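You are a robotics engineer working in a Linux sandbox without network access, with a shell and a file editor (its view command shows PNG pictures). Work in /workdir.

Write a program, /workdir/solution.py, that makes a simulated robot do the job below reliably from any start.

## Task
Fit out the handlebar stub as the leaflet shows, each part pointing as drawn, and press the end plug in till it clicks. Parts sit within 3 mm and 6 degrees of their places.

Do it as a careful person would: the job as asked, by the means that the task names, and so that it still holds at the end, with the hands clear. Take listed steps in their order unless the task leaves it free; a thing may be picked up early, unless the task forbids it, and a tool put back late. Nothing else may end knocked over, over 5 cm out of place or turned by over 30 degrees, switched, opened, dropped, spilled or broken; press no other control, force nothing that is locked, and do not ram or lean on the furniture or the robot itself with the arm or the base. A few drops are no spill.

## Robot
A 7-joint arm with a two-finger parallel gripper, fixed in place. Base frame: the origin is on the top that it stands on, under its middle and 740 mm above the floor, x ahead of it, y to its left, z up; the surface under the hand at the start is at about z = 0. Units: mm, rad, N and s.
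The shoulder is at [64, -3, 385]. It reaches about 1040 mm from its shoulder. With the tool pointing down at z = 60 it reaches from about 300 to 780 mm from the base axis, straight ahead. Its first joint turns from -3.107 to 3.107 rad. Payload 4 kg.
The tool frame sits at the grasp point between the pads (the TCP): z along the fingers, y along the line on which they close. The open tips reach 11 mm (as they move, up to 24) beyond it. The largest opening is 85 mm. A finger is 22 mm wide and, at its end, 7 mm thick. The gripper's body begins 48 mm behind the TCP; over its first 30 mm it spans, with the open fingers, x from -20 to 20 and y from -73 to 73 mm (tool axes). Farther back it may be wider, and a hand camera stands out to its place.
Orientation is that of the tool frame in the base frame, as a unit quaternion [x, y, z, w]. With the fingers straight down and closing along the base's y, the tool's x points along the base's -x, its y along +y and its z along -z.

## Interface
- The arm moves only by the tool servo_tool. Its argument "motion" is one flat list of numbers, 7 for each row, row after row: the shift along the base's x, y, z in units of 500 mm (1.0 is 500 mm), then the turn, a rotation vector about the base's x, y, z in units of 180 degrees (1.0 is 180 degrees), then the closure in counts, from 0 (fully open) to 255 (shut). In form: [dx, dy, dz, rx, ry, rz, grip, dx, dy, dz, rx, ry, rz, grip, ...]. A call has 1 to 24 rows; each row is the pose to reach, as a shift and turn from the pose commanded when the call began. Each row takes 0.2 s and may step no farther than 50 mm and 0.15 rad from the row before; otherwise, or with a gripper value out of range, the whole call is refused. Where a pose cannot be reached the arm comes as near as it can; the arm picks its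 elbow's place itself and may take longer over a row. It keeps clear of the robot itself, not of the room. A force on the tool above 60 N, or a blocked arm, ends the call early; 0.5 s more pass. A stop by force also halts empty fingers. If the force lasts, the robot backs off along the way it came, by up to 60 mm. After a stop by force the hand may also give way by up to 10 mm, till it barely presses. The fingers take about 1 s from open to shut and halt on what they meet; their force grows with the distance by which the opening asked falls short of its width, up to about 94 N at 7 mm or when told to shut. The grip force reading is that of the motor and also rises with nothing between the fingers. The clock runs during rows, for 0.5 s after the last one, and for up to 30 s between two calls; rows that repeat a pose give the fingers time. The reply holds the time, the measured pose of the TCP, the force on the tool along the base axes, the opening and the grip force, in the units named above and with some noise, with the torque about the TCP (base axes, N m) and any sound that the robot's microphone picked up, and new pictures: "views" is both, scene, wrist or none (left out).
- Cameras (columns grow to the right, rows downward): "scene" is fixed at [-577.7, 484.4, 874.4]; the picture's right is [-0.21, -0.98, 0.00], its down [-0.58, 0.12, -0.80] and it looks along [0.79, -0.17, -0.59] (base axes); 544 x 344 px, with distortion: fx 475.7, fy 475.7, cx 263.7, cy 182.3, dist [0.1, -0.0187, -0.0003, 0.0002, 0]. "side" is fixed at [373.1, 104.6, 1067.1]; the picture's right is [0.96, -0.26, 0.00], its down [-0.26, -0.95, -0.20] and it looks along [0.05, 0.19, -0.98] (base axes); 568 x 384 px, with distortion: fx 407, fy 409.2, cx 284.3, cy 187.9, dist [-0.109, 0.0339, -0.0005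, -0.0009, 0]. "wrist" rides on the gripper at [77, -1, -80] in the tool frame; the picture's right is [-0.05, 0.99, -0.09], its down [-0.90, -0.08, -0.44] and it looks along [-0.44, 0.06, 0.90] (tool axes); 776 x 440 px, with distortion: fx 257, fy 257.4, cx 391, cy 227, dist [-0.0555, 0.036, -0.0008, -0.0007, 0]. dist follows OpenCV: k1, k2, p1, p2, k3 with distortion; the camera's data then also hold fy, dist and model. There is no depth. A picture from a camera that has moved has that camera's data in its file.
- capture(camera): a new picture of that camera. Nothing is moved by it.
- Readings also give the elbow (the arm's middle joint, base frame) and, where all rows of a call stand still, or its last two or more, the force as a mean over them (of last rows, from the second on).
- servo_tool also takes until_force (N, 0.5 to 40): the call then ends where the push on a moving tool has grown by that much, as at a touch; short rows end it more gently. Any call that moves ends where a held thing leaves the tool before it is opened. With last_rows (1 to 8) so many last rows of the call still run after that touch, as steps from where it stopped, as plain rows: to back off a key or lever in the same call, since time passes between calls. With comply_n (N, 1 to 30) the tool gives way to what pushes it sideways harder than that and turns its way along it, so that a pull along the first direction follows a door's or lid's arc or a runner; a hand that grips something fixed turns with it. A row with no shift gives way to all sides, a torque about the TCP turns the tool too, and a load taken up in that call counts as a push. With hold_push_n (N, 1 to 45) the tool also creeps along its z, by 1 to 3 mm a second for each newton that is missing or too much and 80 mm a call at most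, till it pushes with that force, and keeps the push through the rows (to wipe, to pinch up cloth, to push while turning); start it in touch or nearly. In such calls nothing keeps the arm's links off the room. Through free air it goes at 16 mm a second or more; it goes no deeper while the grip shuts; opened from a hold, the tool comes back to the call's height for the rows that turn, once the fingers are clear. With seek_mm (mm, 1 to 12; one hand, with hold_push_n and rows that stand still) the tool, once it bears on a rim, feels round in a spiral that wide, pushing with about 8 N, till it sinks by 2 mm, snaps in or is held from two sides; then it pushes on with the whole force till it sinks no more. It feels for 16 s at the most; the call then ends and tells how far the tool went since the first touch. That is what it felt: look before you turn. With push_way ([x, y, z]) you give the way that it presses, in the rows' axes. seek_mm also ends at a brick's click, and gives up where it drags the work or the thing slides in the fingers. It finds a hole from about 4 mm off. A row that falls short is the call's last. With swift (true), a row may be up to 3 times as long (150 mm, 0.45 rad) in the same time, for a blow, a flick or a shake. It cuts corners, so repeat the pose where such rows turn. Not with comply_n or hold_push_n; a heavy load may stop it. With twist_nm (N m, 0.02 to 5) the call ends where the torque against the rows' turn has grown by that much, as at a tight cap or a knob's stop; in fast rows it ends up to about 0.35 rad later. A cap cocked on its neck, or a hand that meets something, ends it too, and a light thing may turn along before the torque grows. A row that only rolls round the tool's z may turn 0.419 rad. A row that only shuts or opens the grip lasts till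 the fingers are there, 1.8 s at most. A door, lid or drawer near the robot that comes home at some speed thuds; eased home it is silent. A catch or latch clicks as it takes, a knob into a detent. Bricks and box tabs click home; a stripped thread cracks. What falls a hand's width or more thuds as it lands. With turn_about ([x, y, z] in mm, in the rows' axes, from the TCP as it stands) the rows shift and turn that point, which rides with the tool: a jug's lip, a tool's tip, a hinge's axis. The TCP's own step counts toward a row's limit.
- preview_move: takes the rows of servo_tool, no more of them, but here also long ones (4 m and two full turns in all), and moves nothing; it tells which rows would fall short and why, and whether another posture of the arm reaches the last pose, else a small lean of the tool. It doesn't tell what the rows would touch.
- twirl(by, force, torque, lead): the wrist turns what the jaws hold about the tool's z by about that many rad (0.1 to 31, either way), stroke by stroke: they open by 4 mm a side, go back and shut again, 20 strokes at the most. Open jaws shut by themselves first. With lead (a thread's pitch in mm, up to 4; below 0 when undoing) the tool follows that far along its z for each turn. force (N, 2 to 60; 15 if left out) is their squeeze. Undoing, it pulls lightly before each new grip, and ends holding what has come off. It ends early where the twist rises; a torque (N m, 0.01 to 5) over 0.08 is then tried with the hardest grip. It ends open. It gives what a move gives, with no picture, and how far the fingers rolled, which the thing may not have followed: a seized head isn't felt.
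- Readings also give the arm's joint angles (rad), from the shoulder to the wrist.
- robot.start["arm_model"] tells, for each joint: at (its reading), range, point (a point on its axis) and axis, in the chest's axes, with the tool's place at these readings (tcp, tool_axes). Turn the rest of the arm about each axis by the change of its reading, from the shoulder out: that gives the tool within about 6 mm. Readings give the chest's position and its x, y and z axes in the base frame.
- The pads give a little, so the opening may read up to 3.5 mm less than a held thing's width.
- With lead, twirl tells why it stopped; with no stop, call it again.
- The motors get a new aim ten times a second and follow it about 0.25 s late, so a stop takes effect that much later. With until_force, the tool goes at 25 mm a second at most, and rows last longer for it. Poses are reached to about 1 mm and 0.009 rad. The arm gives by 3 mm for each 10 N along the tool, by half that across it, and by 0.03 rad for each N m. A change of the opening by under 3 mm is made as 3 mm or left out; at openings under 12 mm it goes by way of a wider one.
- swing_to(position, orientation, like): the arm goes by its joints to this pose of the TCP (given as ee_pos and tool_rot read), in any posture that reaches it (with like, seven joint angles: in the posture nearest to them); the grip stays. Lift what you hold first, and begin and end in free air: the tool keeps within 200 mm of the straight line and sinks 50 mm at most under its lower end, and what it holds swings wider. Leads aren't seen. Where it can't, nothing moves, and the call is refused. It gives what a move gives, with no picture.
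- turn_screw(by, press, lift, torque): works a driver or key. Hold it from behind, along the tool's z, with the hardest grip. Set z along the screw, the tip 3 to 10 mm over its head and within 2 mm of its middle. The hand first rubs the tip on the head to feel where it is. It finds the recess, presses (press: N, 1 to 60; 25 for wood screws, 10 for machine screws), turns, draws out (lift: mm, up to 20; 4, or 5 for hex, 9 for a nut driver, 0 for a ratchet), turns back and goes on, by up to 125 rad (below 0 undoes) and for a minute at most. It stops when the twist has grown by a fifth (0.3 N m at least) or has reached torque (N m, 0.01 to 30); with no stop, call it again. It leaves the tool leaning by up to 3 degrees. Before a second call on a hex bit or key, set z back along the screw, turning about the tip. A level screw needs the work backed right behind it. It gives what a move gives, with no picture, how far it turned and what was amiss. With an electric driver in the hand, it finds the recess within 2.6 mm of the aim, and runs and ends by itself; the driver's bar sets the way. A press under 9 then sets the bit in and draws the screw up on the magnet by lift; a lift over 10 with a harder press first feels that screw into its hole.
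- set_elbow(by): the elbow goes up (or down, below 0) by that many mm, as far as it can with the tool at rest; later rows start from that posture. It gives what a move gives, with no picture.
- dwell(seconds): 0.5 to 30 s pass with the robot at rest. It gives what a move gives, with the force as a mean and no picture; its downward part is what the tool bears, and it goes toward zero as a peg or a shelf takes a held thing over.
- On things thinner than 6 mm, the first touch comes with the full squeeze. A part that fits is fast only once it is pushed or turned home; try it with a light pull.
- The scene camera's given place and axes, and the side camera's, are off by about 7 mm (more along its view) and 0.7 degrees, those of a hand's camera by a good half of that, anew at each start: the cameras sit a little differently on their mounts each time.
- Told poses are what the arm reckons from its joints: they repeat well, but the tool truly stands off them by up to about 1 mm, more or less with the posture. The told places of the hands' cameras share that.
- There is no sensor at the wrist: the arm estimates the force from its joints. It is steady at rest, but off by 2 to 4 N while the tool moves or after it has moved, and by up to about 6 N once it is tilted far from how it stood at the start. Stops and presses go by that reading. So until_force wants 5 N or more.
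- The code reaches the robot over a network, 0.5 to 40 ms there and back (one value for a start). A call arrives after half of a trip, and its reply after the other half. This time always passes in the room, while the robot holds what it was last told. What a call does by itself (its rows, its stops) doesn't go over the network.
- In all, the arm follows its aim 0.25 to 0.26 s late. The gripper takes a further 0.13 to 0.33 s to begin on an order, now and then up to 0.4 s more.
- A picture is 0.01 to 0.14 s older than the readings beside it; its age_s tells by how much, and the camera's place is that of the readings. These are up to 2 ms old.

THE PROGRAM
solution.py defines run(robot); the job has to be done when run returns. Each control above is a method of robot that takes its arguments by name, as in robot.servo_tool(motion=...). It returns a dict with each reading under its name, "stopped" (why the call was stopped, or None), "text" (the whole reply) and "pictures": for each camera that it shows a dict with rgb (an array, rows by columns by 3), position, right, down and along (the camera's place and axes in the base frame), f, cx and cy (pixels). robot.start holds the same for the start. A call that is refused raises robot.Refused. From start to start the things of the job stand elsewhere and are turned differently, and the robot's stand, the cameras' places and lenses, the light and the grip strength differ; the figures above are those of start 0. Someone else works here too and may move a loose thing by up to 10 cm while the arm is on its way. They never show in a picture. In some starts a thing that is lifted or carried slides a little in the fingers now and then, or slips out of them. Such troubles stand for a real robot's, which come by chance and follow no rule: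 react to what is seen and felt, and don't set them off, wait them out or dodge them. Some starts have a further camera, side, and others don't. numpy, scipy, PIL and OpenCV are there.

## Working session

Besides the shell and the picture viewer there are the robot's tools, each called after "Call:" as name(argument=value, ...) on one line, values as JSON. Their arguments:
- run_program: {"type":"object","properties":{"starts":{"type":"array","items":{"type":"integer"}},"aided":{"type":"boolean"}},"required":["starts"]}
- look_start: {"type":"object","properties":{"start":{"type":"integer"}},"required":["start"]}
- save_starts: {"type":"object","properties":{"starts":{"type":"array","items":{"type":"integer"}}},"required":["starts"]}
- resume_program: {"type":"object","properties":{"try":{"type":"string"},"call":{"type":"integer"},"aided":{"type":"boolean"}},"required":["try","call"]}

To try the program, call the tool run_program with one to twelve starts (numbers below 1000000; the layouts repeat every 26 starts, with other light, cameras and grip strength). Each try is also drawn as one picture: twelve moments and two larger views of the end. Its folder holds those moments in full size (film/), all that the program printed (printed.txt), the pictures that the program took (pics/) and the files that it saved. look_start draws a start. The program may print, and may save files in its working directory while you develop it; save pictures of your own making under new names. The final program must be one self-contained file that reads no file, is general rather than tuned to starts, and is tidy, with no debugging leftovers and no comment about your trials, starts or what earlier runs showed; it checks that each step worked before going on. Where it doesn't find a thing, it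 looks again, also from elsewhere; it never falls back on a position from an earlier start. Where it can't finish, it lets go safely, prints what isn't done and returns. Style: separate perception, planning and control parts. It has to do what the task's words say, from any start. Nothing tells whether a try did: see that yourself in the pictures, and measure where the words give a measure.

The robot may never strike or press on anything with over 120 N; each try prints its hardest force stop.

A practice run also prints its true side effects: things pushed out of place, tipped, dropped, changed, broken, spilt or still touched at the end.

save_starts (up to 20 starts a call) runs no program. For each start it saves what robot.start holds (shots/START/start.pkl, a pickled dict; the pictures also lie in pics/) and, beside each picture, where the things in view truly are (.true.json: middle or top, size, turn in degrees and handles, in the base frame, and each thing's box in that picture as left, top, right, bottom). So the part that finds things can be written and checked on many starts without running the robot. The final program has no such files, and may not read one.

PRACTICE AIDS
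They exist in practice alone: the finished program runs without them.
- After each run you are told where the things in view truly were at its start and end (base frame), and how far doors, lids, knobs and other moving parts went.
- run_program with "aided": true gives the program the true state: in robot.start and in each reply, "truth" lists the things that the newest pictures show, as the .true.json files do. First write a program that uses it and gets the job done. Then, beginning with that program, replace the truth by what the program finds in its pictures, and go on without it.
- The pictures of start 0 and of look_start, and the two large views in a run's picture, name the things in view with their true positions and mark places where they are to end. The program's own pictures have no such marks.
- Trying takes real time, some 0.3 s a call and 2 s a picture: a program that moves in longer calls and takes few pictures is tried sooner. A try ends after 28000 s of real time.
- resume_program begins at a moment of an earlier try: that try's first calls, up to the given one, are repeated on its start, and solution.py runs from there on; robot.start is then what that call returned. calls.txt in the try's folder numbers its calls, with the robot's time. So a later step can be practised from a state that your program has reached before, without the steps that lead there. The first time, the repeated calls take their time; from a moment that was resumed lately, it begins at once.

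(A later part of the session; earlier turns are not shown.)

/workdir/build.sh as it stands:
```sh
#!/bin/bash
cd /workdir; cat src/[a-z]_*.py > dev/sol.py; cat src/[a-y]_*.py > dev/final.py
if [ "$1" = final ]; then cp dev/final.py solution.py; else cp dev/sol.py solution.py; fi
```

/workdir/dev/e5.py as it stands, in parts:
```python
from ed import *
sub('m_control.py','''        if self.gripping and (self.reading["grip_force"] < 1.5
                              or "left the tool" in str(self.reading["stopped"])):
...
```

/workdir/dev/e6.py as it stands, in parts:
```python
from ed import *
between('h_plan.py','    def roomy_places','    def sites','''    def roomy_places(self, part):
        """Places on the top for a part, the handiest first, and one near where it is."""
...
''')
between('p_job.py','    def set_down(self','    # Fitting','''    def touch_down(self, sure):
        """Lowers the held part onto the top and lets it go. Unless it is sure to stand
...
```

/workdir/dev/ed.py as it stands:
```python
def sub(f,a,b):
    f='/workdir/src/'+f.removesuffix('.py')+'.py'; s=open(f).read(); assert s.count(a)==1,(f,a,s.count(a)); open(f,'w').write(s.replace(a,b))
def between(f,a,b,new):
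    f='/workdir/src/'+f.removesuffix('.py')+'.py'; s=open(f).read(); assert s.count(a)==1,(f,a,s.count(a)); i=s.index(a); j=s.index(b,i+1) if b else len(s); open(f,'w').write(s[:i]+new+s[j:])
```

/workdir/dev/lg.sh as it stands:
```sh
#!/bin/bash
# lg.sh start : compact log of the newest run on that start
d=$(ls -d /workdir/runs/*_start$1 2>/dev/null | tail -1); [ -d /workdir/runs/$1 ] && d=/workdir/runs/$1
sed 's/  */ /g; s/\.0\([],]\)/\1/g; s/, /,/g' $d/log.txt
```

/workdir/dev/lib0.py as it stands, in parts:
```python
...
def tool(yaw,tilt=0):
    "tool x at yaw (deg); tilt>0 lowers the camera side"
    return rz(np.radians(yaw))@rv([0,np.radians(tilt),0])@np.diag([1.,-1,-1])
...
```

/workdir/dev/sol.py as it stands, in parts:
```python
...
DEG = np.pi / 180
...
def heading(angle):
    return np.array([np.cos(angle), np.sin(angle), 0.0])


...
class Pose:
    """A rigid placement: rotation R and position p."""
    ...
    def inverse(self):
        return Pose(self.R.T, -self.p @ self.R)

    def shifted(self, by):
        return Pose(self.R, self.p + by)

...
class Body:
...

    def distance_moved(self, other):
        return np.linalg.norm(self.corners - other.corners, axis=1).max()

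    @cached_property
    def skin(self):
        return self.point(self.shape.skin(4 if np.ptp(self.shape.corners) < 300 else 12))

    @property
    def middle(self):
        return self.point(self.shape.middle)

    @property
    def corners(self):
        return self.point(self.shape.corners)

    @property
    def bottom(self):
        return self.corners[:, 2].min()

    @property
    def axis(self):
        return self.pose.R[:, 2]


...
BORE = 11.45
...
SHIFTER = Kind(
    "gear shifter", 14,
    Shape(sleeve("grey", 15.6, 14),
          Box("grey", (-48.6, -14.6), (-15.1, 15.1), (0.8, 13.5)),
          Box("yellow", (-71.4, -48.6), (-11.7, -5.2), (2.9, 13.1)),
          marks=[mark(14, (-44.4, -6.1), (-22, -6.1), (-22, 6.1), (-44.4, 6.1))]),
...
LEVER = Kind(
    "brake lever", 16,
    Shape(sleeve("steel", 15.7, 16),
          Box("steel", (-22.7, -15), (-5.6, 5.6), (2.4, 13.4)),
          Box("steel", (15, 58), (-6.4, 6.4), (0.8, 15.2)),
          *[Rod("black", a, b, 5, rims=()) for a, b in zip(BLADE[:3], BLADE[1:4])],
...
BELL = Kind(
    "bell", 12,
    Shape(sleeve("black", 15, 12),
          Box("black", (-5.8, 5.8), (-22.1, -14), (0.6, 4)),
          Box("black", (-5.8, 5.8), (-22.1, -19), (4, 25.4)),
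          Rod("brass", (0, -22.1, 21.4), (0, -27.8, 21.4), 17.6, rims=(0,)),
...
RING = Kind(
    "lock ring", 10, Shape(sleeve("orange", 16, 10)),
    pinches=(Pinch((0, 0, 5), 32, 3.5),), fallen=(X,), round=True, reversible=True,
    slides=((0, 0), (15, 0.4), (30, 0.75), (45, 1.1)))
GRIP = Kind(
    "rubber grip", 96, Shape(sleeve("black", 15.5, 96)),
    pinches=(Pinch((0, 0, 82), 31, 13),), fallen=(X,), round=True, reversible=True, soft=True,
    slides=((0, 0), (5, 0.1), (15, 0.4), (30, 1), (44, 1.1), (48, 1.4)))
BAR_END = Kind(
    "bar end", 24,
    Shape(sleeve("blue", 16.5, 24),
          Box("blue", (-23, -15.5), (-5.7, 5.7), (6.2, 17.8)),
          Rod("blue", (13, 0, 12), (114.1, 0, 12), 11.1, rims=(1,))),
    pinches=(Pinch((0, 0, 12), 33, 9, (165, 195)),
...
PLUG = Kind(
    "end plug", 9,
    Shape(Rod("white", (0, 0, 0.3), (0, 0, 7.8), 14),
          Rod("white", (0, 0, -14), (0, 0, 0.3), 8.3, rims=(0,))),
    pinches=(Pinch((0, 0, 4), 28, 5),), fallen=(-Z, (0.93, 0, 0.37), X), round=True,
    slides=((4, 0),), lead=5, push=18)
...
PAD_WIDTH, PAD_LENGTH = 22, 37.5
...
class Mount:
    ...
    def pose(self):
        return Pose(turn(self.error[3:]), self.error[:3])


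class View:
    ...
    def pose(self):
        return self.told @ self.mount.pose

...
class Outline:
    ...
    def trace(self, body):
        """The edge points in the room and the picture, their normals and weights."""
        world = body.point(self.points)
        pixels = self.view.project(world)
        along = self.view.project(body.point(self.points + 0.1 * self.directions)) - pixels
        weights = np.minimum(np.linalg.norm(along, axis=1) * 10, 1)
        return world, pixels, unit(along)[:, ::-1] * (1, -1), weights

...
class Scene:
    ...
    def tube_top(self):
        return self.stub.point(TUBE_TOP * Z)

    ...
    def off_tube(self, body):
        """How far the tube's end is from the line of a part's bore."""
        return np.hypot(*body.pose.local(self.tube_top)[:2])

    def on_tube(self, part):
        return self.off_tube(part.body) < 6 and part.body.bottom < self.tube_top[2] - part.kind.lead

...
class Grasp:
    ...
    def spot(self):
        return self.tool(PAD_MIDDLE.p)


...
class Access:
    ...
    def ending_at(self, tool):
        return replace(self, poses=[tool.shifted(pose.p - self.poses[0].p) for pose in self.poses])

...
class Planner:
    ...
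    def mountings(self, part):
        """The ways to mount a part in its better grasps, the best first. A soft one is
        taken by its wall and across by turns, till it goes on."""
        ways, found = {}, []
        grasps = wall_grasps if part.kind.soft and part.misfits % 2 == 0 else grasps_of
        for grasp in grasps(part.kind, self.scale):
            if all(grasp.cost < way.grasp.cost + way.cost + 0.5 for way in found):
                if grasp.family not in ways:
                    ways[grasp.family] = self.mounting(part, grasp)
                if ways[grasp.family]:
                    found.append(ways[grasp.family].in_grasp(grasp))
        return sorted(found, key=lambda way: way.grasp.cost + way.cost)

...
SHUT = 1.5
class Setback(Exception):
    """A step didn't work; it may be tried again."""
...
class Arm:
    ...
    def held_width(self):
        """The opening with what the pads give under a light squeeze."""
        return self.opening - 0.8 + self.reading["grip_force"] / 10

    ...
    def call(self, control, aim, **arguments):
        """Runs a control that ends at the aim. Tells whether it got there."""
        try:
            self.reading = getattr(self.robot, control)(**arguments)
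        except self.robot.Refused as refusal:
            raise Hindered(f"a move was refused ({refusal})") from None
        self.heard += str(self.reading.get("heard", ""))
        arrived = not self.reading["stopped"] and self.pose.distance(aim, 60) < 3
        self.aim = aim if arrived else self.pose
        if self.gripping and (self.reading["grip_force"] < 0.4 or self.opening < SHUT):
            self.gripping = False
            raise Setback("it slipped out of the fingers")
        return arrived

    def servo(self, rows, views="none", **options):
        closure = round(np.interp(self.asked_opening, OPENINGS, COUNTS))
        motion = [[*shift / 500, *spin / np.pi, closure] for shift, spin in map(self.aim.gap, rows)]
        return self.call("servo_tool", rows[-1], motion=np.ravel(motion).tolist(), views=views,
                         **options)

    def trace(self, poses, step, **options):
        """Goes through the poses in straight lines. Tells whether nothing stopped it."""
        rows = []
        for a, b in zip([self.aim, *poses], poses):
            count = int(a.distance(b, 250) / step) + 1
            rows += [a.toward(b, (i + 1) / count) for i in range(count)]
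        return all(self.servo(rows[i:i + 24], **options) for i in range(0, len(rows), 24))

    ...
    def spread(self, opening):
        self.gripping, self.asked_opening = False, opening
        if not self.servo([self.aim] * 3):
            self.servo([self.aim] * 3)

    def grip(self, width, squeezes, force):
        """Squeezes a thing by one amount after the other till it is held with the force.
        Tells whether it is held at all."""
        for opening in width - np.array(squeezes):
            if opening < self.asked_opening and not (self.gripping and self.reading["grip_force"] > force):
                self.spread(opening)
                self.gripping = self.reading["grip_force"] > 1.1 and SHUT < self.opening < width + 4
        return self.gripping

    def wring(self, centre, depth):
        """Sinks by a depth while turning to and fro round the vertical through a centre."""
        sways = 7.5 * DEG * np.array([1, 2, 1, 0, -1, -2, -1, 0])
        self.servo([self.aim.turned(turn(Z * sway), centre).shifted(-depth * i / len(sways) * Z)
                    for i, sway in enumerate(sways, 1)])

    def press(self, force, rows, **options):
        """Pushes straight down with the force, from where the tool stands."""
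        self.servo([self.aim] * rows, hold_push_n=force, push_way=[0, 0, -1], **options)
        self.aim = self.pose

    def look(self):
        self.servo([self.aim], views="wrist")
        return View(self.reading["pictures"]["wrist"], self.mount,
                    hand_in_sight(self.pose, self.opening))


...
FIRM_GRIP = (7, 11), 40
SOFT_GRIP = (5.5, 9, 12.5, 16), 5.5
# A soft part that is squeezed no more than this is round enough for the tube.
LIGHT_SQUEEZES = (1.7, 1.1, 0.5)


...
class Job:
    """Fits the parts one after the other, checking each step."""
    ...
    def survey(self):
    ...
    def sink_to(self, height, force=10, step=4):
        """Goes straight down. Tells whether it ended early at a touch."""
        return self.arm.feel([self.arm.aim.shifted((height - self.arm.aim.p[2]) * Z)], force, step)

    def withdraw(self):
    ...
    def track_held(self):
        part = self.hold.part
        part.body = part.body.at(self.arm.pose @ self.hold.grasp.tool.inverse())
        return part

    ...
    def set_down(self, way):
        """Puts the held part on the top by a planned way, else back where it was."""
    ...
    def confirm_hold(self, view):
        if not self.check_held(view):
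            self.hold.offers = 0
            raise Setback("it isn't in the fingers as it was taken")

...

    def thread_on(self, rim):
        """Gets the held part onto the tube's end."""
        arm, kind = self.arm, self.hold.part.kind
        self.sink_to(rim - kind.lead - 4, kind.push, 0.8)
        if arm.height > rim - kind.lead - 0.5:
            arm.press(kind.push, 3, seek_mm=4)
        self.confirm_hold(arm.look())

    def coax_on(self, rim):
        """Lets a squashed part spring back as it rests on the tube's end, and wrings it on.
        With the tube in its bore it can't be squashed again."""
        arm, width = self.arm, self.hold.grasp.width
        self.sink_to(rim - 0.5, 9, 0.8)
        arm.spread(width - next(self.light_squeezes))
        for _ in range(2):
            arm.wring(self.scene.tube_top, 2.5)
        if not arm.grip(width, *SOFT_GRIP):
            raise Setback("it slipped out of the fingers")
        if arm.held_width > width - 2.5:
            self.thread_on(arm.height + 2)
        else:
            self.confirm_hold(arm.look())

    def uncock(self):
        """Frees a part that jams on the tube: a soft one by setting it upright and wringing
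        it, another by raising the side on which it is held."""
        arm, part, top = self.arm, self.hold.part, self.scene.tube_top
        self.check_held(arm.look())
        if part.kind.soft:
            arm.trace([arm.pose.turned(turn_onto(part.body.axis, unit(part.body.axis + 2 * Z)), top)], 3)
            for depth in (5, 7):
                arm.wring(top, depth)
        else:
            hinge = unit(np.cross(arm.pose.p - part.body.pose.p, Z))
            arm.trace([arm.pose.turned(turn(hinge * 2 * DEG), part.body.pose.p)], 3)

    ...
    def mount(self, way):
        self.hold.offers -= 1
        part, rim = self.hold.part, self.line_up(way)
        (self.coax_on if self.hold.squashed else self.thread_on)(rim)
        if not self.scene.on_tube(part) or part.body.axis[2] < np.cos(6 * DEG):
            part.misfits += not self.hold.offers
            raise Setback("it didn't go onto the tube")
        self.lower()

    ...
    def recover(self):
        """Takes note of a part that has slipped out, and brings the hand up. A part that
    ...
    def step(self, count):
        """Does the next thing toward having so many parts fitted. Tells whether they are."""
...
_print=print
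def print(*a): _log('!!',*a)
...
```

Call:
run_program(starts=[24,54,61,66], aided=true)

```text
start 24: the program ran to its end; ended at 281 s after 125 calls; force stops 0; side effects: none; picture: runs/073_start24/film.png
truly, at the start (base frame, mm): gear shifter middle [640.0, 256.0, 3.0], turned 123.0 degrees; brake lever middle [354.0, 311.0, 52.0], turned 141.0 degrees; brass bell middle [762.0, 280.0, 17.0], turned -48.0 degrees; lock ring middle [568.0, 283.0, 1.0], turned 11.0 degrees; rubber grip middle [636.0, 192.0, 47.0], turned 0.0 degrees; lock ring middle [741.0, 183.0, 1.0], turned -127.0 degrees; blue bar end middle [446.0, 329.0, 9.0], turned -107.0 degrees; end plug middle [415.0, 225.0, 8.0], turned -45.0 degrees; brass thumb nut middle [219.0, 216.0, 100.0], turned -4.0 degrees; clamping flange middle [219.0, 216.0, 88.0], turned -4.0 degrees; felt wheel middle [219.0, 216.0, 75.0], turned -4.0 degrees
truly, at the end (base frame, mm): gear shifter middle [640.0, 256.0, 3.0], turned 123.0 degrees; brake lever middle [354.0, 311.0, 52.0], turned 141.0 degrees; brass bell middle [762.0, 280.0, 17.0], turned -48.0 degrees; lock ring middle [568.0, 283.0, 1.0], turned 11.0 degrees; rubber grip middle [509.0, 208.0, 71.0], turned 102.0 degrees; lock ring middle [741.0, 183.0, 1.0], turned -127.0 degrees; blue bar end middle [446.0, 329.0, 9.0], turned -107.0 degrees; end plug middle [415.0, 225.0, 8.0], turned -45.0 degrees; brass thumb nut middle [219.0, 216.0, 100.0], turned -4.0 degrees; clamping flange middle [219.0, 216.0, 88.0], turned -4.0 degrees; felt wheel middle [219.0, 216.0, 75.0], turned -4.0 degrees; worn wheel middle [219.0, 216.0, 58.0], turned -4.0 degrees
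s1.7 2.3/1.5 2.3/1.2 it isn't in 
s1.1 1.1/0.0 0.7/0.0 it slipped o

start 54: the program ran to its end; ended at 174 s after 75 calls; force stops 0; side effects: none; picture: runs/073_start54/film.png
truly, at the start (base frame, mm): gear shifter middle [580.0, 274.0, -2.0], turned -47.0 degrees; brake lever middle [352.0, 162.0, 46.0], turned 43.0 degrees; brass bell middle [717.0, 334.0, 12.0], turned -171.0 degrees; lock ring middle [670.0, 104.0, -4.0], turned 131.0 degrees; rubber grip middle [336.0, 372.0, 41.0], turned -132.0 degrees; lock ring middle [496.0, 321.0, -4.0], turned -14.0 degrees; blue bar end middle [525.0, 144.0, 3.0], turned 110.0 degrees; end plug middle [246.0, 208.0, 3.0], turned -142.0 degrees; brass thumb nut middle [111.0, 275.0, 107.0], turned 4.0 degrees; clamping flange middle [111.0, 275.0, 93.0], turned 4.0 degrees; felt wheel middle [111.0, 275.0, 79.0], turned 4.0 degrees; worn wheel middle [111.0, 275.0, 60.0], turned 4.0 degrees; arbor leaflet middle [-29.0, 586.0, 134.0], turned 4.0 degrees; arbor shaft middle [111.0, 275.0, 57.0], turned 4.0 degrees; scrap tray middle [-24.0, 364.0, 4.0], turned -2.0 degrees; new wheel middle [-49.0, 254.0, 0.0], turned -9.0 degrees
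truly, at the end (base frame, mm): gear shifter middle [580.0, 274.0, -2.0], turned -47.0 degrees; brake lever middle [352.0, 162.0, 46.0], turned 43.0 degrees; brass bell middle [717.0, 334.0, 12.0], turned -171.0 degrees; lock ring middle [670.0, 104.0, -4.0], turned 131.0 degrees; rubber grip middle [400.0, 304.0, 64.0], turned -24.0 degrees; lock ring middle [496.0, 321.0, -4.0], turned -14.0 degrees; blue bar end middle [525.0, 144.0, 3.0], turned 110.0 degrees; end plug middle [246.0, 208.0, 3.0], turned -142.0 degrees; brass thumb nut middle [111.0, 275.0, 107.0], turned 4.0 degrees; clamping flange middle [111.0, 275.0, 93.0], turned 4.0 degrees; felt wheel middle [111.0, 275.0, 79.0], turned 4.0 degrees; worn wheel middle [111.0, 275.0, 60.0], turned 4.0 degrees
s1.7 1.4/4.3 1.4/4.7 1.4/27.7 ON the hand did

start 61: the program ran to its end; ended at 504 s after 212 calls; force stops 0; side effects: none; picture: runs/073_start61/film.png
truly, at the start (base frame, mm): gear shifter middle [670.0, 9.0, -2.0], turned -61.0 degrees; brake lever middle [633.0, 224.0, 40.0], turned 163.0 degrees; brass bell middle [593.0, 85.0, 10.0], turned 94.0 degrees; lock ring middle [805.0, 149.0, -4.0], turned 159.0 degrees; rubber grip middle [436.0, 208.0, 36.0], turned 177.0 degrees; lock ring middle [375.0, 252.0, -4.0], turned -128.0 degrees; blue bar end middle [497.0, 290.0, 3.0], turned 49.0 degrees; end plug middle [377.0, 116.0, 2.0], turned -33.0 degrees
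truly, at the end (base frame, mm): gear shifter middle [563.0, -56.0, -2.0], turned 0.0 degrees; brake lever middle [634.0, 225.0, 40.0], turned 164.0 degrees; brass bell middle [593.0, 85.0, 10.0], turned 94.0 degrees; lock ring middle [805.0, 149.0, -4.0], turned 159.0 degrees; rubber grip middle [492.0, 183.0, 56.0], turned 68.0 degrees; lock ring middle [375.0, 252.0, -4.0], turned -128.0 degrees; blue bar end middle [497.0, 290.0, 3.0], turned 49.0 degrees; end plug middle [377.0, 116.0, 2.0], turned -33.0 degrees; brass thumb nut middle [202.0, 177.0, 100.0], turned -1.0 degrees; clamping flange middle [202.0, 177.0, 87.0], turned -1.0 degrees; felt wheel middle [202.0, 177.0, 74.0], turned -1.0 degrees; worn wheel middle [202.0, 177.0, 56.0], turned -1.0 degrees; arbor shaft middle [202.0, 177.0, 53.0], turned -1.0 degrees
s1.7 1.9/0.1 1.9/0.1 it slipped o
the fingers 
s1.1 0.9/0.1 0.9/0.0 it slipped o

start 66: the program ran to its end; ended at 859 s after 380 calls; force stops 0; side effects: none; picture: runs/073_start66/film.png
truly, at the start (base frame, mm): gear shifter middle [711.0, 252.0, -2.0], turned -36.0 degrees; brake lever middle [326.0, 179.0, 41.0], turned 43.0 degrees; brass bell middle [502.0, 109.0, 10.0], turned 97.0 degrees; lock ring middle [444.0, 334.0, -3.0], turned -94.0 degrees; rubber grip middle [518.0, 180.0, 36.0], turned 146.0 degrees; lock ring middle [493.0, 341.0, -3.0], turned 126.0 degrees; blue bar end middle [556.0, -13.0, 3.0], turned 12.0 degrees; end plug middle [619.0, 287.0, 3.0], turned 110.0 degrees; brass thumb nut middle [166.0, 198.0, 100.0], turned 2.0 degrees; clamping flange middle [166.0, 198.0, 87.0], turned 2.0 degrees; felt wheel middle [166.0, 198.0, 74.0], turned 2.0 degrees; worn wheel middle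 [166.0, 198.0, 56.0], turned 2.0 degrees; arbor shaft middle [166.0, 198.0, 53.0], turned 2.0 degrees; handlebar leaflet middle [535.0, 524.0, 134.0], turned 1.0 degrees
truly, at the end (base frame, mm): gear shifter middle [711.0, 252.0, -2.0], turned -36.0 degrees; brake lever middle [326.0, 179.0, 41.0], turned 43.0 degrees; brass bell middle [502.0, 109.0, 10.0], turned 97.0 degrees; lock ring middle [444.0, 334.0, -3.0], turned -94.0 degrees; rubber grip middle [456.0, 220.0, 57.0], turned -111.0 degrees; lock ring middle [493.0, 341.0, -3.0], turned 126.0 degrees; blue bar end middle [556.0, -13.0, 3.0], turned 12.0 degrees; end plug middle [672.0, 311.0, 3.0], turned 75.0 degrees; brass thumb nut middle [166.0, 198.0, 100.0], turned 2.0 degrees; clamping flange middle [166.0, 198.0, 87.0], turned 2.0 degrees; felt wheel middle [166.0, 198.0, 74.0], turned 2.0 degrees; handlebar leaflet middle [535.0, 524.0, 134.0], turned 1.0 degrees; worn wheel middle [166.0, 198.0, 56.0], turned 2.0 degrees
s1.7 0.8/0.1 0.8/0.0 it slipped o
it slipped o
s1.1 0.8/0.0 0.8/0.1 it slipped o
s0.5 0.8/0.0 0.8/0.0 it slipped o
s1.7 0.8/3.8 0.1/5.2 it isn't in 
it slipped o
s1.1 0.8/0.0 0.8/0.1 it slipped o
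```

```bash
cd /workdir/dev; sed -n 1,60p x_grip11.py | cut -c1-170; for d in ../runs/0[2-5]*; do if grep -q "'wedge'" $d/solution.py 2>/dev/null; then echo $d; grep -h "TRY" $d/log.txt | cut -c1-200 | head -5; fi; done
```

```text
MODES=(('hook',25),('tap',25),('wedge',25),('hook',10),('wedge',10))
LEAFLET_ORDER=(GRIP,SHIFTER,LEVER,BELL,RING,RING,BAR_END,PLUG)
object.__setattr__(GRIP,'slides',((80,0),))
def _only(self):
    self.survey(); sc=self.scene; arm=self.arm; n=[0]
    def bottom(): return self.track_held().body.pose.p-sc.tube_top
    def grip(w,soft):
        if not arm.gripping: arm.spread(w-MODES[min(n[0],len(MODES)-1)][1]); arm.gripping=arm.reading['grip_force']>1.5
        return arm.gripping
    arm.grip=grip
    def thread(rim):
        W=self.hold.grasp.width; mode,sq=MODES[n[0]]; n[0]+=1; T=[]
        b=self.track_held().body
        p=arm.pose.turned(turn_onto(b.axis,Z),b.pose.p).shifted(-bottom()); ay=p.R[:,1]; ax=unit(np.cross(ay,Z))
        if mode=='wedge': ay,ax=ax,unit(np.cross(ax,Z))
        def at(y,z,t): return p.turned(turn(-ax*t*DEG),sc.tube_top).shifted(y*ay+z*Z)
        def go(*a,step=2):
            arm.trace([at(*a)],step); arm.servo([at(*a)])
            t=[t for t in arm.reading['truth'] if 'grip' in t['name']][0]; tl=min(t['tilt'],180-t['tilt'])
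            T.append(f"{a}:{W-arm.opening:.1f}/{arm.reading['grip_force']:.0f}/F{arm.load:.0f},{np.dot(arm.reading['wrist_force'],ay):.0f}/z{t['centre'][2]-48*sc.stub.sca
        try:
            if mode=='tap':
                go(30,5,0,step=8); go(30,-8,0,step=5)
                for y in (20,17,14,11): go(y,-8,0)
                go(30,-8,0,step=5); go(30,5,0,step=5); go(0,5,0,step=8)
            else:
                go(10,8,20,step=12); go(10,-2,20)
                for y in (7,5,3,1,-1,-3): go(y,-2,20,step=1)
                go(0,-2,15); go(0,-2,8); go(0,-2,0,step=6); go(0,-5,0)
        finally: print('TRY',mode,sq,*T)
        self.check_held(arm.look())
        self.hold.offers=0; self.withdraw(); raise Setback('next')
    self.coax_on=thread
    for _ in range(20):
        try:
            if n[0]>=len(MODES) and not self.hold or sc.stack: break
            self.step(1)
        except Impasse: break
        except Setback as e:
            print(e)
    self.recover()
Job.run=_only
../runs/041_start24
!! TRY hook 25 (10,8,20):16.7/78/F1,0/z7/t20 (10,-2,20):16.7/77/F5,1/z0/t20 (7,-2,20):16.7/78/F11,3/z1/t21 (5,-2,20):15.5/82/F21,6/z0/t20 (3,-2,20):16.3/80/F19,7/z0/t20 (1,-2,20):16.7/81/F7,8/z1/t18 (
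!! TRY tap 25 (30,5,0):16.3/74/F0,-0/z4/t0 (30,-8,0):16.3/75/F1,0/z-8/t0 (20,-8,0):16.3/75/F0,2/z-8/t0 (17,-8,0):16.3/74/F1,7/z-8/t1 (14,-8,0):16.3/74/F2,15/z-7/t3 (11,-8,0):15.5/79/F1,26/z-7/t5 (30,-
!! TRY wedge 25 (10,8,20):16.7/66/F-0,-1/z8/t20 (10,-2,20):16.7/66/F12,5/z1/t20 (7,-2,20):16.7/66/F24,8/z2/t17 (5,-2,20):16.7/66/F25,7/z2/t17 (3,-2,20):16.7/66/F24,7/z2/t15 (1,-2,20):16.7/66/F24,7/z2/
!! TRY hook 10 (10,8,20):8.9/7/F1,1/z8/t20 (10,-2,20):8.9/7/F4,1/z-0/t21 (7,-2,20):8.9/7/F2,0/z0/t20 (5,-2,20):8.9/7/F2,-0/z0/t20 (3,-2,20):8.9/6/F2,1/z0/t20 (1,-2,20):9.7/7/F4,2/z0/t19 (-1,-2,20):8.9
!! TRY wedge 10 (10,8,20):9.7/7/F0,-2/z8/t20 (10,-2,20):9.7/8/F4,-1/z0/t20 (7,-2,20):9.7/8/F3,-0/z1/t19 (5,-2,20):9.7/6/F3,-1/z1/t18 (3,-2,20):9.7/8/F3,-0/z1/t16 (1,-2,20):9.7/8/F2,-0/z1/t15 (-1,-2,20
../runs/041_start9
!! TRY hook 25 (10,8,20):14.3/64/F-0,0/z9/t20 (10,-2,20):14.3/64/F6,-1/z1/t20 (7,-2,20):14.3/64/F11,5/z1/t19 (5,-2,20):14.3/64/F21,15/z1/t19 (3,-2,20):14.3/64/F30,22/z1/t19 (1,-2,20):14.3/64/F36,28/z1
!! TRY tap 25 (30,5,0):14.3/60/F-0,-1/z5/t0 (30,-8,0):14.3/59/F0,0/z-8/t0 (20,-8,0):14.3/60/F1,1/z-8/t0 (17,-8,0):14.3/60/F0,-0/z-8/t0 (14,-8,0):14.3/58/F2,9/z-8/t1 (11,-8,0):14.3/59/F3,19/z-8/t3 (30,
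!! TRY wedge 25 (10,8,20):14.3/58/F-1,-1/z9/t20 (10,-2,20):14.3/58/F4,1/z1/t20 (7,-2,20):14.3/58/F14,11/z1/t18 (5,-2,20):14.3/58/F27,13/z1/t14 (3,-2,20):14.3/58/F40,12/z2/t12 (1,-2,20):14.3/59/F42,8/z
!! TRY hook 10 (10,8,20):8.7/7/F-0,-1/z8/t20 (10,-2,20):9.1/8/F4,-1/z-0/t20 (7,-2,20):8.7/10/F6,5/z1/t19 (5,-2,20):8.7/9/F5,2/z1/t19 (3,-2,20):9.1/8/F4,2/z1/t19 (1,-2,20):9.1/8/F3,5/z1/t19 (-1,-2,20):
!! TRY wedge 10 (10,8,20):8.7/8/F-0,-0/z9/t20 (10,-2,20):8.7/8/F4,1/z1/t20 (7,-2,20):8.7/7/F4,3/z1/t18 (5,-2,20):8.7/8/F4,3/z1/t17 (3,-2,20):8.7/8/F4,1/z2/t15 (1,-2,20):8.7/7/F5,3/z1/t13 (-1,-2,20):8.
```

```bash
cd /workdir; cat > dev/x_deep.py <<'E'

COUNT=4
LEAFLET_ORDER=(GRIP,SHIFTER,LEVER,BELL,RING,RING,BAR_END,PLUG)
object.__setattr__(GRIP,'slides',tuple((a+52,b) for a,b in GRIP.slides))
wall_grasps=grasps_of
def _only(self):
    self.survey(); sc=self.scene; arm=self.arm; n=[0]; T=[]
    def coax(rim):
        hold=self.hold; hold.offers=0; n[0]+=1; W=hold.grasp.width
        def state(): T.append(f"{rim-arm.height:.0f}:{W-arm.opening:.1f}/{arm.reading['grip_force']:.0f}/{arm.load:.0f}")
        self.sink_to(rim-0.5,9,0.8); arm.spread(W-2.6); f0=arm.load; k=0; on=False
        for i in range(16):
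            hard=arm.load>f0+4; k+=hard
            arm.wring(sc.tube_top,1.5 if hard else 4)
            on=arm.opening>W-1.6 and arm.reading['grip_force']>4 and arm.load<f0+4
            if on or i%3==0 or arm.load>f0+3 or arm.reading['grip_force']>3: state()
            if on or k>=4: break
        arm.wring(sc.tube_top,3) if on else None
        v=arm.look(); t=[t for t in arm.reading['truth'] if 'grip' in t['name']]
        if t: T.append(f"true{t[0]['centre'][2]-48*sc.stub.scale-sc.tube_top[2]:.0f} t{min(t[0]['tilt'],180-t[0]['tilt'])}")
        arm.grip(W,*SOFT_GRIP); state(); T.append('ON' if arm.held_width>W-2.5 else 'no')
        if t:
            b=self.track_held().body; b=b.pose.shifted((t[0]['centre'][2]-48*sc.stub.scale-b.pose.p[2])*Z); hold.grasp=replace(hold.grasp,tool=b.inverse()@arm.pose)
            src=hold.source; hold.source=src.ending_at(Pose(src.poses[0].R,np.append(src.poses[0].p[:2],sc.level+arm.height-b.p[2])))
        arm.spread(W-2.6); arm.trace([arm.aim.shifted(8*Z)],2); arm.grip(W,*SOFT_GRIP)
        self.withdraw(); arm.grip(W,*SOFT_GRIP); raise Setback('')
    self.coax_on=coax
    self.deliver=lambda: self.set_down(None)
    for _ in range(24):
        try:
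            if n[0]>=COUNT and not self.hold or sc.stack: break
            self.step(1)
        except Impasse as e:
            print(e); n[0]+=2
        except Setback as e:
            print(*T,e); _print(*T,str(e)[:12]); T.clear()
    self.recover()
Job.run=_only
E
cat dev/sol.py dev/x_deep.py > solution.py; dev/lg.sh 073_start54 | tail -32 | head -22 | cut -c1-190
```

```text
 #48 116s servo 6r [0,0,-4.5] 9 -> [399.9,303.8,300.7] F [-0,-2,4] w 20.4 10.5 
 #49 118s servo 3r [0,0,0] -> [399.8,303.7,300.4] F [0,-1,-0] w 30.0 0.8 
 #50 120s servo 8r [0,0,-2.5] -> [399.8,303.1,296.4] F [1,-1,1] w 30.8 4.3 
 #51 122s servo 8r [0,0,-2.5] -> [399.7,303.5,294] F [0,-1,2] w 30.8 4.7 
 #52 123s servo 3r [0,0,0] -> [399.7,303.5,293.9] F [-0,-1,1] w 30.8 27.8 
 #53 126s servo 8r [0,0,-5.7] 9 -> [399.7,303.6,292.9] F [0,-0,1] w 30.8 27.6 touch 
 #54 128s servo 7r [-0.1,-0.4,-4.5] 9 -> [400,303.3,292] F [0,-0,1] w 30.8 27.8 touch 
 #55 133s servo 3r [0,0,0] 9 4 -> [398.9,303.3,284.9] F [1,1,0] w 30.8 28.2 stopped in row 3: it sank and bears again,or is held from two sides; the commanded pose is now the measured one [-
 #56 134s servo 1r [0,0,0] -> [398.9,303.4,284.9] F [1,0,0] w 30.8 27.7 PIC 
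 follow pushed rubber grip d [-0.1,0,-0.1] rot [-0,-0,-0] sup 0.68>0.71 | err [-2.3,-0.6,-3.3] yaw 0.0 tilt 0/1
 #57 136s servo 6r [0,0.1,84.7] -> [399.5,303.3,350.2] F [0,-0,2] w 25.5 0.4 stopped in row 5: the held thing left the tool; the commanded pose is now the measured one 
!! s1.7 1.4/4.3 1.4/4.7 1.4/27.7 ON the hand didn't come clear
 #58 137s servo 3r [0,0,0] -> [399.3,303.3,350.2] F [0,-0,1] w 22.7 0.0 
 #59 138s servo 3r [0,0,0] -> [399.3,303.3,350.2] F [0,-0,1] w 19.6 0.0 
 #60 139s servo 3r [0,0,0] -> [399.3,303.3,350.1] F [0,-0,1] w 16.8 0.1 
 #61 141s servo 3r [0,0,0] -> [399.3,303.3,350.1] F [0,-0,1] w 40.9 0.1 
 #62 142s servo 2r [-0.2,0,19.4] -> [398.9,303,370.1] F [1,-1,1] w 40.9 0.1 
 #63 144s servo 3r [0,0,0] -> [398.9,303.1,369.7] F [1,-1,0] w 85.1 0.0 
 #64 147s swing -> [378.1,300.2,366.2] F [0,-0,0] w 85.1 0.1 
 #65 150s swing -> [359.1,296.7,361.6] F [-0,-1,1] w 85.1 0.0 
 #66 153s swing -> [340.1,292.1,354.5] F [0,-0,0] w 85.1 0.0 
 #67 156s swing -> [321.6,286.3,343.5] F [-1,-1,2] w 85.1 0.0 
```

Call:
run_program(starts=[24,54,61,66], aided=true)

```text
start 24: the program ran to its end; ended at 690 s after 302 calls; force stops 0; side effects: none; picture: runs/074_start24/film.png
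truly, at the start (base frame, mm): gear shifter middle [640.0, 256.0, 3.0], turned 123.0 degrees; brake lever middle [354.0, 311.0, 52.0], turned 141.0 degrees; brass bell middle [762.0, 280.0, 17.0], turned -48.0 degrees; lock ring middle [568.0, 283.0, 1.0], turned 11.0 degrees; rubber grip middle [636.0, 192.0, 47.0], turned 0.0 degrees; lock ring middle [741.0, 183.0, 1.0], turned -127.0 degrees; blue bar end middle [446.0, 329.0, 9.0], turned -107.0 degrees; end plug middle [415.0, 225.0, 8.0], turned -45.0 degrees; brass thumb nut middle [219.0, 216.0, 100.0], turned -4.0 degrees; clamping flange middle [219.0, 216.0, 88.0], turned -4.0 degrees; felt wheel middle [219.0, 216.0, 75.0], turned -4.0 degrees
truly, at the end (base frame, mm): gear shifter middle [640.0, 256.0, 3.0], turned 121.0 degrees; brake lever middle [354.0, 311.0, 52.0], turned 141.0 degrees; brass bell middle [762.0, 280.0, 17.0], turned -48.0 degrees; lock ring middle [568.0, 283.0, 1.0], turned 11.0 degrees; rubber grip middle [612.0, 121.0, 47.0], turned -73.0 degrees; lock ring middle [741.0, 183.0, 1.0], turned -127.0 degrees; blue bar end middle [446.0, 329.0, 9.0], turned -107.0 degrees; end plug middle [415.0, 225.0, 8.0], turned -45.0 degrees
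4:2.3/2/0 17:2.3/2/0 29:2.3/2/1 41:2.7/0/1 53:2.7/0/0 65:2.7/0/2 true-253 t90 65:15.5/0/2 no 
4:2.3/2/1 16:2.3/2/2 29:-0.1/31/2 true-6 t2 32:-0.4/74/1 ON 
5:2.3/1/0 17:2.3/1/2 25:0.7/13/0 true-4 t10 26:0.3/55/4 ON 
5:2.3/2/-1 17:2.7/2/1 29:-0.1/28/1 true-5 t6 29:-0.4/56/6 ON

start 54: the program ran to its end; ended at 1210 s after 495 calls; force stops 0; side effects: stub grip was dropped, not set down; picture: runs/074_start54/film.png
truly, at the start (base frame, mm): gear shifter middle [580.0, 274.0, -2.0], turned -47.0 degrees; brake lever middle [352.0, 162.0, 46.0], turned 43.0 degrees; brass bell middle [717.0, 334.0, 12.0], turned -171.0 degrees; lock ring middle [670.0, 104.0, -4.0], turned 131.0 degrees; rubber grip middle [336.0, 372.0, 41.0], turned -132.0 degrees; lock ring middle [496.0, 321.0, -4.0], turned -14.0 degrees; blue bar end middle [525.0, 144.0, 3.0], turned 110.0 degrees; end plug middle [246.0, 208.0, 3.0], turned -142.0 degrees; brass thumb nut middle [111.0, 275.0, 107.0], turned 4.0 degrees; clamping flange middle [111.0, 275.0, 93.0], turned 4.0 degrees; felt wheel middle [111.0, 275.0, 79.0], turned 4.0 degrees; worn wheel middle [111.0, 275.0, 60.0], turned 4.0 degrees; arbor leaflet middle [-29.0, 586.0, 134.0], turned 4.0 degrees; arbor shaft middle [111.0, 275.0, 57.0], turned 4.0 degrees; scrap tray middle [-24.0, 364.0, 4.0], turned -2.0 degrees; new wheel middle [-49.0, 254.0, 0.0], turned -9.0 degrees
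truly, at the end (base frame, mm): gear shifter middle [580.0, 274.0, -2.0], turned -47.0 degrees; brake lever middle [204.0, 406.0, 46.0], turned 180.0 degrees; brass bell middle [717.0, 334.0, 12.0], turned -171.0 degrees; lock ring middle [670.0, 104.0, -4.0], turned 131.0 degrees; rubber grip middle [310.0, 389.0, 7.0], turned -15.0 degrees; lock ring middle [496.0, 321.0, -4.0], turned -14.0 degrees; blue bar end middle [525.0, 144.0, 3.0], turned 110.0 degrees; end plug middle [246.0, 208.0, 3.0], turned -142.0 degrees; brass thumb nut middle [111.0, 275.0, 107.0], turned 4.0 degrees; clamping flange middle [111.0, 275.0, 93.0], turned 4.0 degrees; felt wheel middle [111.0, 275.0, 79.0], turned 4.0 degrees; worn wheel middle [111.0, 275.0, 60.0], turned 4.0 degrees; arbor shaft middle [111.0, 275.0, 57.0], turned 4.0 degrees; arbor leaflet middle [-29.0, 586.0, 134.0], turned 4.0 degrees; scrap tray middle [-24.0, 364.0, 4.0], turned -2.0 degrees
4:3.1/0/1 17:3.1/0/2 28:3.1/0/2 41:3.1/0/1 52:3.1/0/-0 65:3.1/0/2 true-248 t90 65:16.2/0/2 no 
4:2.2/1/1 17:2.5/1/0 29:2.5/0/1 40:2.5/0/0 52:2.5/0/0 65:2.5/0/0 true-248 t90 64:15.7/0/0 no 
5:2.5/1/-0 17:2.2/2/0 28:-0.6/23/1 true-5 t6 31:-1.4/50/3 ON 
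it slipped o
4:3.1/2/-0 17:3.1/2/-1 28:3.1/2/1 31:3.1/1/5 38:3.4/0/0 50:3.4/0/0 62:3.4/0/-0 true-248 t90 61:16.2/0/-0 no

start 61: the program ran to its end; ended at 238 s after 108 calls; force stops 0; side effects: stub grip is still touched; picture: runs/074_start61/film.png
truly, at the start (base frame, mm): gear shifter middle [670.0, 9.0, -2.0], turned -61.0 degrees; brake lever middle [633.0, 224.0, 40.0], turned 163.0 degrees; brass bell middle [593.0, 85.0, 10.0], turned 94.0 degrees; lock ring middle [805.0, 149.0, -4.0], turned 159.0 degrees; rubber grip middle [436.0, 208.0, 36.0], turned 177.0 degrees; lock ring middle [375.0, 252.0, -4.0], turned -128.0 degrees; blue bar end middle [497.0, 290.0, 3.0], turned 49.0 degrees; end plug middle [377.0, 116.0, 2.0], turned -33.0 degrees
truly, at the end (base frame, mm): gear shifter middle [670.0, 9.0, -2.0], turned -61.0 degrees; brake lever middle [633.0, 224.0, 40.0], turned 163.0 degrees; brass bell middle [593.0, 85.0, 10.0], turned 94.0 degrees; lock ring middle [805.0, 149.0, -4.0], turned 159.0 degrees; rubber grip middle [493.0, 184.0, 296.0], turned -134.0 degrees; lock ring middle [375.0, 252.0, -4.0], turned -128.0 degrees; blue bar end middle [497.0, 290.0, 3.0], turned 49.0 degrees; end plug middle [377.0, 116.0, 2.0], turned -33.0 degrees; brass thumb nut middle [202.0, 177.0, 100.0], turned -1.0 degrees; clamping flange middle [202.0, 177.0, 87.0], turned -1.0 degrees; felt wheel middle [202.0, 177.0, 74.0], turned -1.0 degrees; worn wheel middle [202.0, 177.0, 56.0], turned -1.0 degrees; arbor shaft middle [202.0, 177.0, 53.0], turned -1.0 degrees; handlebar leaflet middle [642.0, 495.0, 124.0], turned -3.0 degrees
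4:1.9/1/-1 8:0.5/15/-1 true-5 t9 11:1.9/26/3 ON it slipped o
5:0.5/11/-0 true-8 t1 8:0.5/36/0 ON

start 66: the program ran to its end; ended at 197 s after 89 calls; force stops 0; side effects: none; picture: runs/074_start66/film.png
truly, at the start (base frame, mm): gear shifter middle [711.0, 252.0, -2.0], turned -36.0 degrees; brake lever middle [326.0, 179.0, 41.0], turned 43.0 degrees; brass bell middle [502.0, 109.0, 10.0], turned 97.0 degrees; lock ring middle [444.0, 334.0, -3.0], turned -94.0 degrees; rubber grip middle [518.0, 180.0, 36.0], turned 146.0 degrees; lock ring middle [493.0, 341.0, -3.0], turned 126.0 degrees; blue bar end middle [556.0, -13.0, 3.0], turned 12.0 degrees; end plug middle [619.0, 287.0, 3.0], turned 110.0 degrees; brass thumb nut middle [166.0, 198.0, 100.0], turned 2.0 degrees; clamping flange middle [166.0, 198.0, 87.0], turned 2.0 degrees; felt wheel middle [166.0, 198.0, 74.0], turned 2.0 degrees; worn wheel middle [166.0, 198.0, 56.0], turned 2.0 degrees; arbor shaft middle [166.0, 198.0, 53.0], turned 2.0 degrees; handlebar leaflet middle [535.0, 524.0, 134.0], turned 1.0 degrees
truly, at the end (base frame, mm): gear shifter middle [711.0, 252.0, -2.0], turned -36.0 degrees; brake lever middle [326.0, 179.0, 41.0], turned 43.0 degrees; brass bell middle [502.0, 109.0, 10.0], turned 97.0 degrees; lock ring middle [444.0, 334.0, -3.0], turned -94.0 degrees; rubber grip middle [456.0, 220.0, 57.0], turned 126.0 degrees; lock ring middle [493.0, 341.0, -3.0], turned 126.0 degrees; blue bar end middle [556.0, -13.0, 3.0], turned 12.0 degrees; end plug middle [619.0, 287.0, 3.0], turned 110.0 degrees; brass thumb nut middle [166.0, 198.0, 100.0], turned 2.0 degrees; clamping flange middle [166.0, 198.0, 87.0], turned 2.0 degrees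; felt wheel middle [166.0, 198.0, 74.0], turned 2.0 degrees; worn wheel middle [166.0, 198.0, 56.0], turned 2.0 degrees
4:3.3/7/1 8:3.7/6/-1 13:3.3/6/2 17:3.7/7/2 20:3.7/6/-0 25:3.3/7/0 28:3.3/6/4 40:3.0/0/-1 53:3.0/0/1 64:3.0/0/-1 true-171 t0 64:15.7/0/-1 no
```

```bash
cd /workdir; python - <<'E'
import sys; sys.path.insert(0,'/workdir/dev')
from ed import *
between('p_job.py','    def thread_on(self, rim):','    def uncock(self):','''    def thread_on(self, rim):
        """Brings the held part onto the tube's end. Tells whether it went on straight."""
        arm, part, kind = self.arm, self.hold.part, self.hold.part.kind
        self.sink_to(rim - kind.lead - 4, kind.push, 0.8)
        if arm.height > rim - kind.lead - 0.5:
            arm.press(kind.push, 3, seek_mm=4)
        self.confirm_hold(arm.look())
        return self.scene.on_tube(part) and part.body.axis[2] > np.cos(6 * DEG)

    def coax_on(self, rim):
        """Eases the grip on a squashed part as it rests on the tube's end, and wrings it at
        one spot after the other. It slides up between the fingers till the tube opens its
        bore, which spreads them. Tells whether that happened."""
        arm, hold, width = self.arm, self.hold, self.hold.grasp.width
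        hold.offers = 0
        self.sink_to(rim - 0.5, 9, 0.8)
        arm.spread(width - next(self.light_squeezes))
        for shift in np.diff(WRINGING_SPOTS, axis=0, prepend=0):
            if shift.any():
                arm.hop(shift)
            arm.wring(self.scene.tube_top, 2.5)
            if arm.held_width > width - 1.8 and arm.squeeze > 4:
                break
            hold.grasp = replace(hold.grasp, tool=hold.grasp.tool.shifted(-2.5 * Z))
        if not arm.grip(width, *SOFT_GRIP):
            raise Setback("it slipped out of the fingers")
        opened = arm.held_width > width - 2.5
        if opened:
            self.uncock()
        return opened

''')
between('p_job.py','        (self.coax_on if self.hold.squashed else self.thread_on)(rim)','            part.misfits += not','''        if not (self.coax_on if self.hold.squashed else self.thread_on)(rim):
''')
sub('p_job.py','SOFT_GRIP = (5.5, 9, 12.5, 16), 5.5','SOFT_GRIP = (6.3, 9.8, 13.3, 16.8), 5.5')
sub('p_job.py','LIGHT_SQUEEZES = (1.7, 1.1, 0.5)\n','''LIGHT_SQUEEZES = (2.6, 2.2)
WRINGING_SPOTS = [0 * Z] * 2 + [0.9 * heading(144 * DEG * i) for i in range(5)]
''')
between('m_control.py','        for opening in width - np.array(squeezes):','    def wring(self','''        for opening in width - np.array(squeezes):
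            if opening < self.asked_opening and self.squeeze < force:
                self.spread(opening)
        self.gripping = self.squeeze > 1.1 and SHUT < self.opening < width + 4
        return self.gripping

    def hop(self, shift):
        """Lifts off a little, and comes down again beside that spot."""
        self.servo([self.aim.shifted(shift + rise * Z) for rise in (3, 3, 3, 1.5, 0)])

''')
sub('m_control.py','''    @property
    def held_width(self):''','''    @property
    def squeeze(self):
        return self.reading["grip_force"]

    @property
    def held_width(self):''')
sub('m_control.py','self.opening - 0.8 + self.reading["grip_force"] / 10','self.opening - 0.8 + self.squeeze / 10')
sub('m_control.py','(self.reading["grip_force"] < 0.4 or','(self.squeeze < 0.4 or')
sub('h_plan.py','''        """The ways to mount a part in its better grasps, the best first. A soft one is
        taken by its wall and across by turns, till it goes on."""
        ways, found = {}, []
        grasps = wall_grasps if part.kind.soft and part.misfits % 2 == 0 else grasps_of
        for grasp in grasps(part.kind, self.scale):''','''        """The ways to mount a part in its better grasps, the best first. A soft one is taken
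        by its wall if its bore is as wide as a finger, but across at every third try."""
        ways, found = {}, []
        by_wall = part.kind.soft and 2 * BORE * self.scale > PAD_WIDTH - 0.15 and part.misfits % 3 < 2
        for grasp in (wall_grasps if by_wall else grasps_of)(part.kind, self.scale):''')
E
grep -n "misfits" src/*.py | cut -c1-150; ./build.sh
cat > dev/x_ease.py <<'E'

COUNT=5
LEAFLET_ORDER=(GRIP,SHIFTER,LEVER,BELL,RING,RING,BAR_END,PLUG)
object.__setattr__(GRIP,'slides',tuple((a+112,b) for a,b in GRIP.slides))
wall_grasps=grasps_of
def _only(self):
    self.survey(); sc=self.scene; arm=self.arm; n=[0]; T=[]
    def state(): T.append(f"{self.hold.grasp.width-arm.opening:.1f}/{arm.reading['grip_force']:.0f}")
    lg=self.let_go
    def let_go():
        if sc.off_tube(self.track_held().body)>30: return lg()
        arm.look(); t=[t for t in arm.reading['truth'] if 'grip' in t['name']]
        if t: T.append(f"true{t[0]['centre'][2]-48*sc.stub.scale-sc.tube_top[2]:.0f} t{min(t[0]['tilt'],180-t[0]['tilt'])}")
        T.append('ON %.0f'%(self.track_held().body.pose.p[2]-sc.tube_top[2])); self.hold.offers=0
        arm.trace([arm.aim.shifted((sc.tube_top[2]-self.track_held().body.pose.p[2]-8)*Z)],8); arm.gripping=False
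        for _ in range(2): arm.trace([arm.aim.shifted(8*Z)],1)
        raise Setback('')
    self.let_go=let_go
    def squeezes():
        for s in cycle(LIGHT_SQUEEZES): n[0]+=1; T.append(f's{s}'); yield s
    self.light_squeezes=squeezes()
    g=arm.wring
    def wring(c,d): g(c,d); state() if d<3 else T.append('u')
    arm.wring=wring
    for _ in range(30):
        try:
            if n[0]>=COUNT and self.hold: self.hold.offers=0
            if n[0]>=COUNT and not self.hold or sc.stack: break
            self.recover()
            if not sc.stack: self.step(1)
        except Impasse as e:
            print(e); n[0]+=2
        except Setback as e:
            print(*T,e); _print(*T,str(e)[:12]); T.clear()
    self.recover()
Job.run=_only
E
cat dev/sol.py dev/x_ease.py > solution.py
```

```text
src/f_scene.py:35:    misfits: int = 0
src/h_plan.py:459:        by_wall = part.kind.soft and 2 * BORE * self.scale > PAD_WIDTH - 0.15 and part.misfits % 3 < 2
src/p_job.py:195:            part.body, part.misfits = standing, part.misfits + 1
src/p_job.py:347:            part.misfits += not self.hold.offers
src/p_job.py:410:            self.hold.part.misfits += self.hold.grasp.by_wall
src/p_job.py:447:                parts[0].misfits += 1
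```

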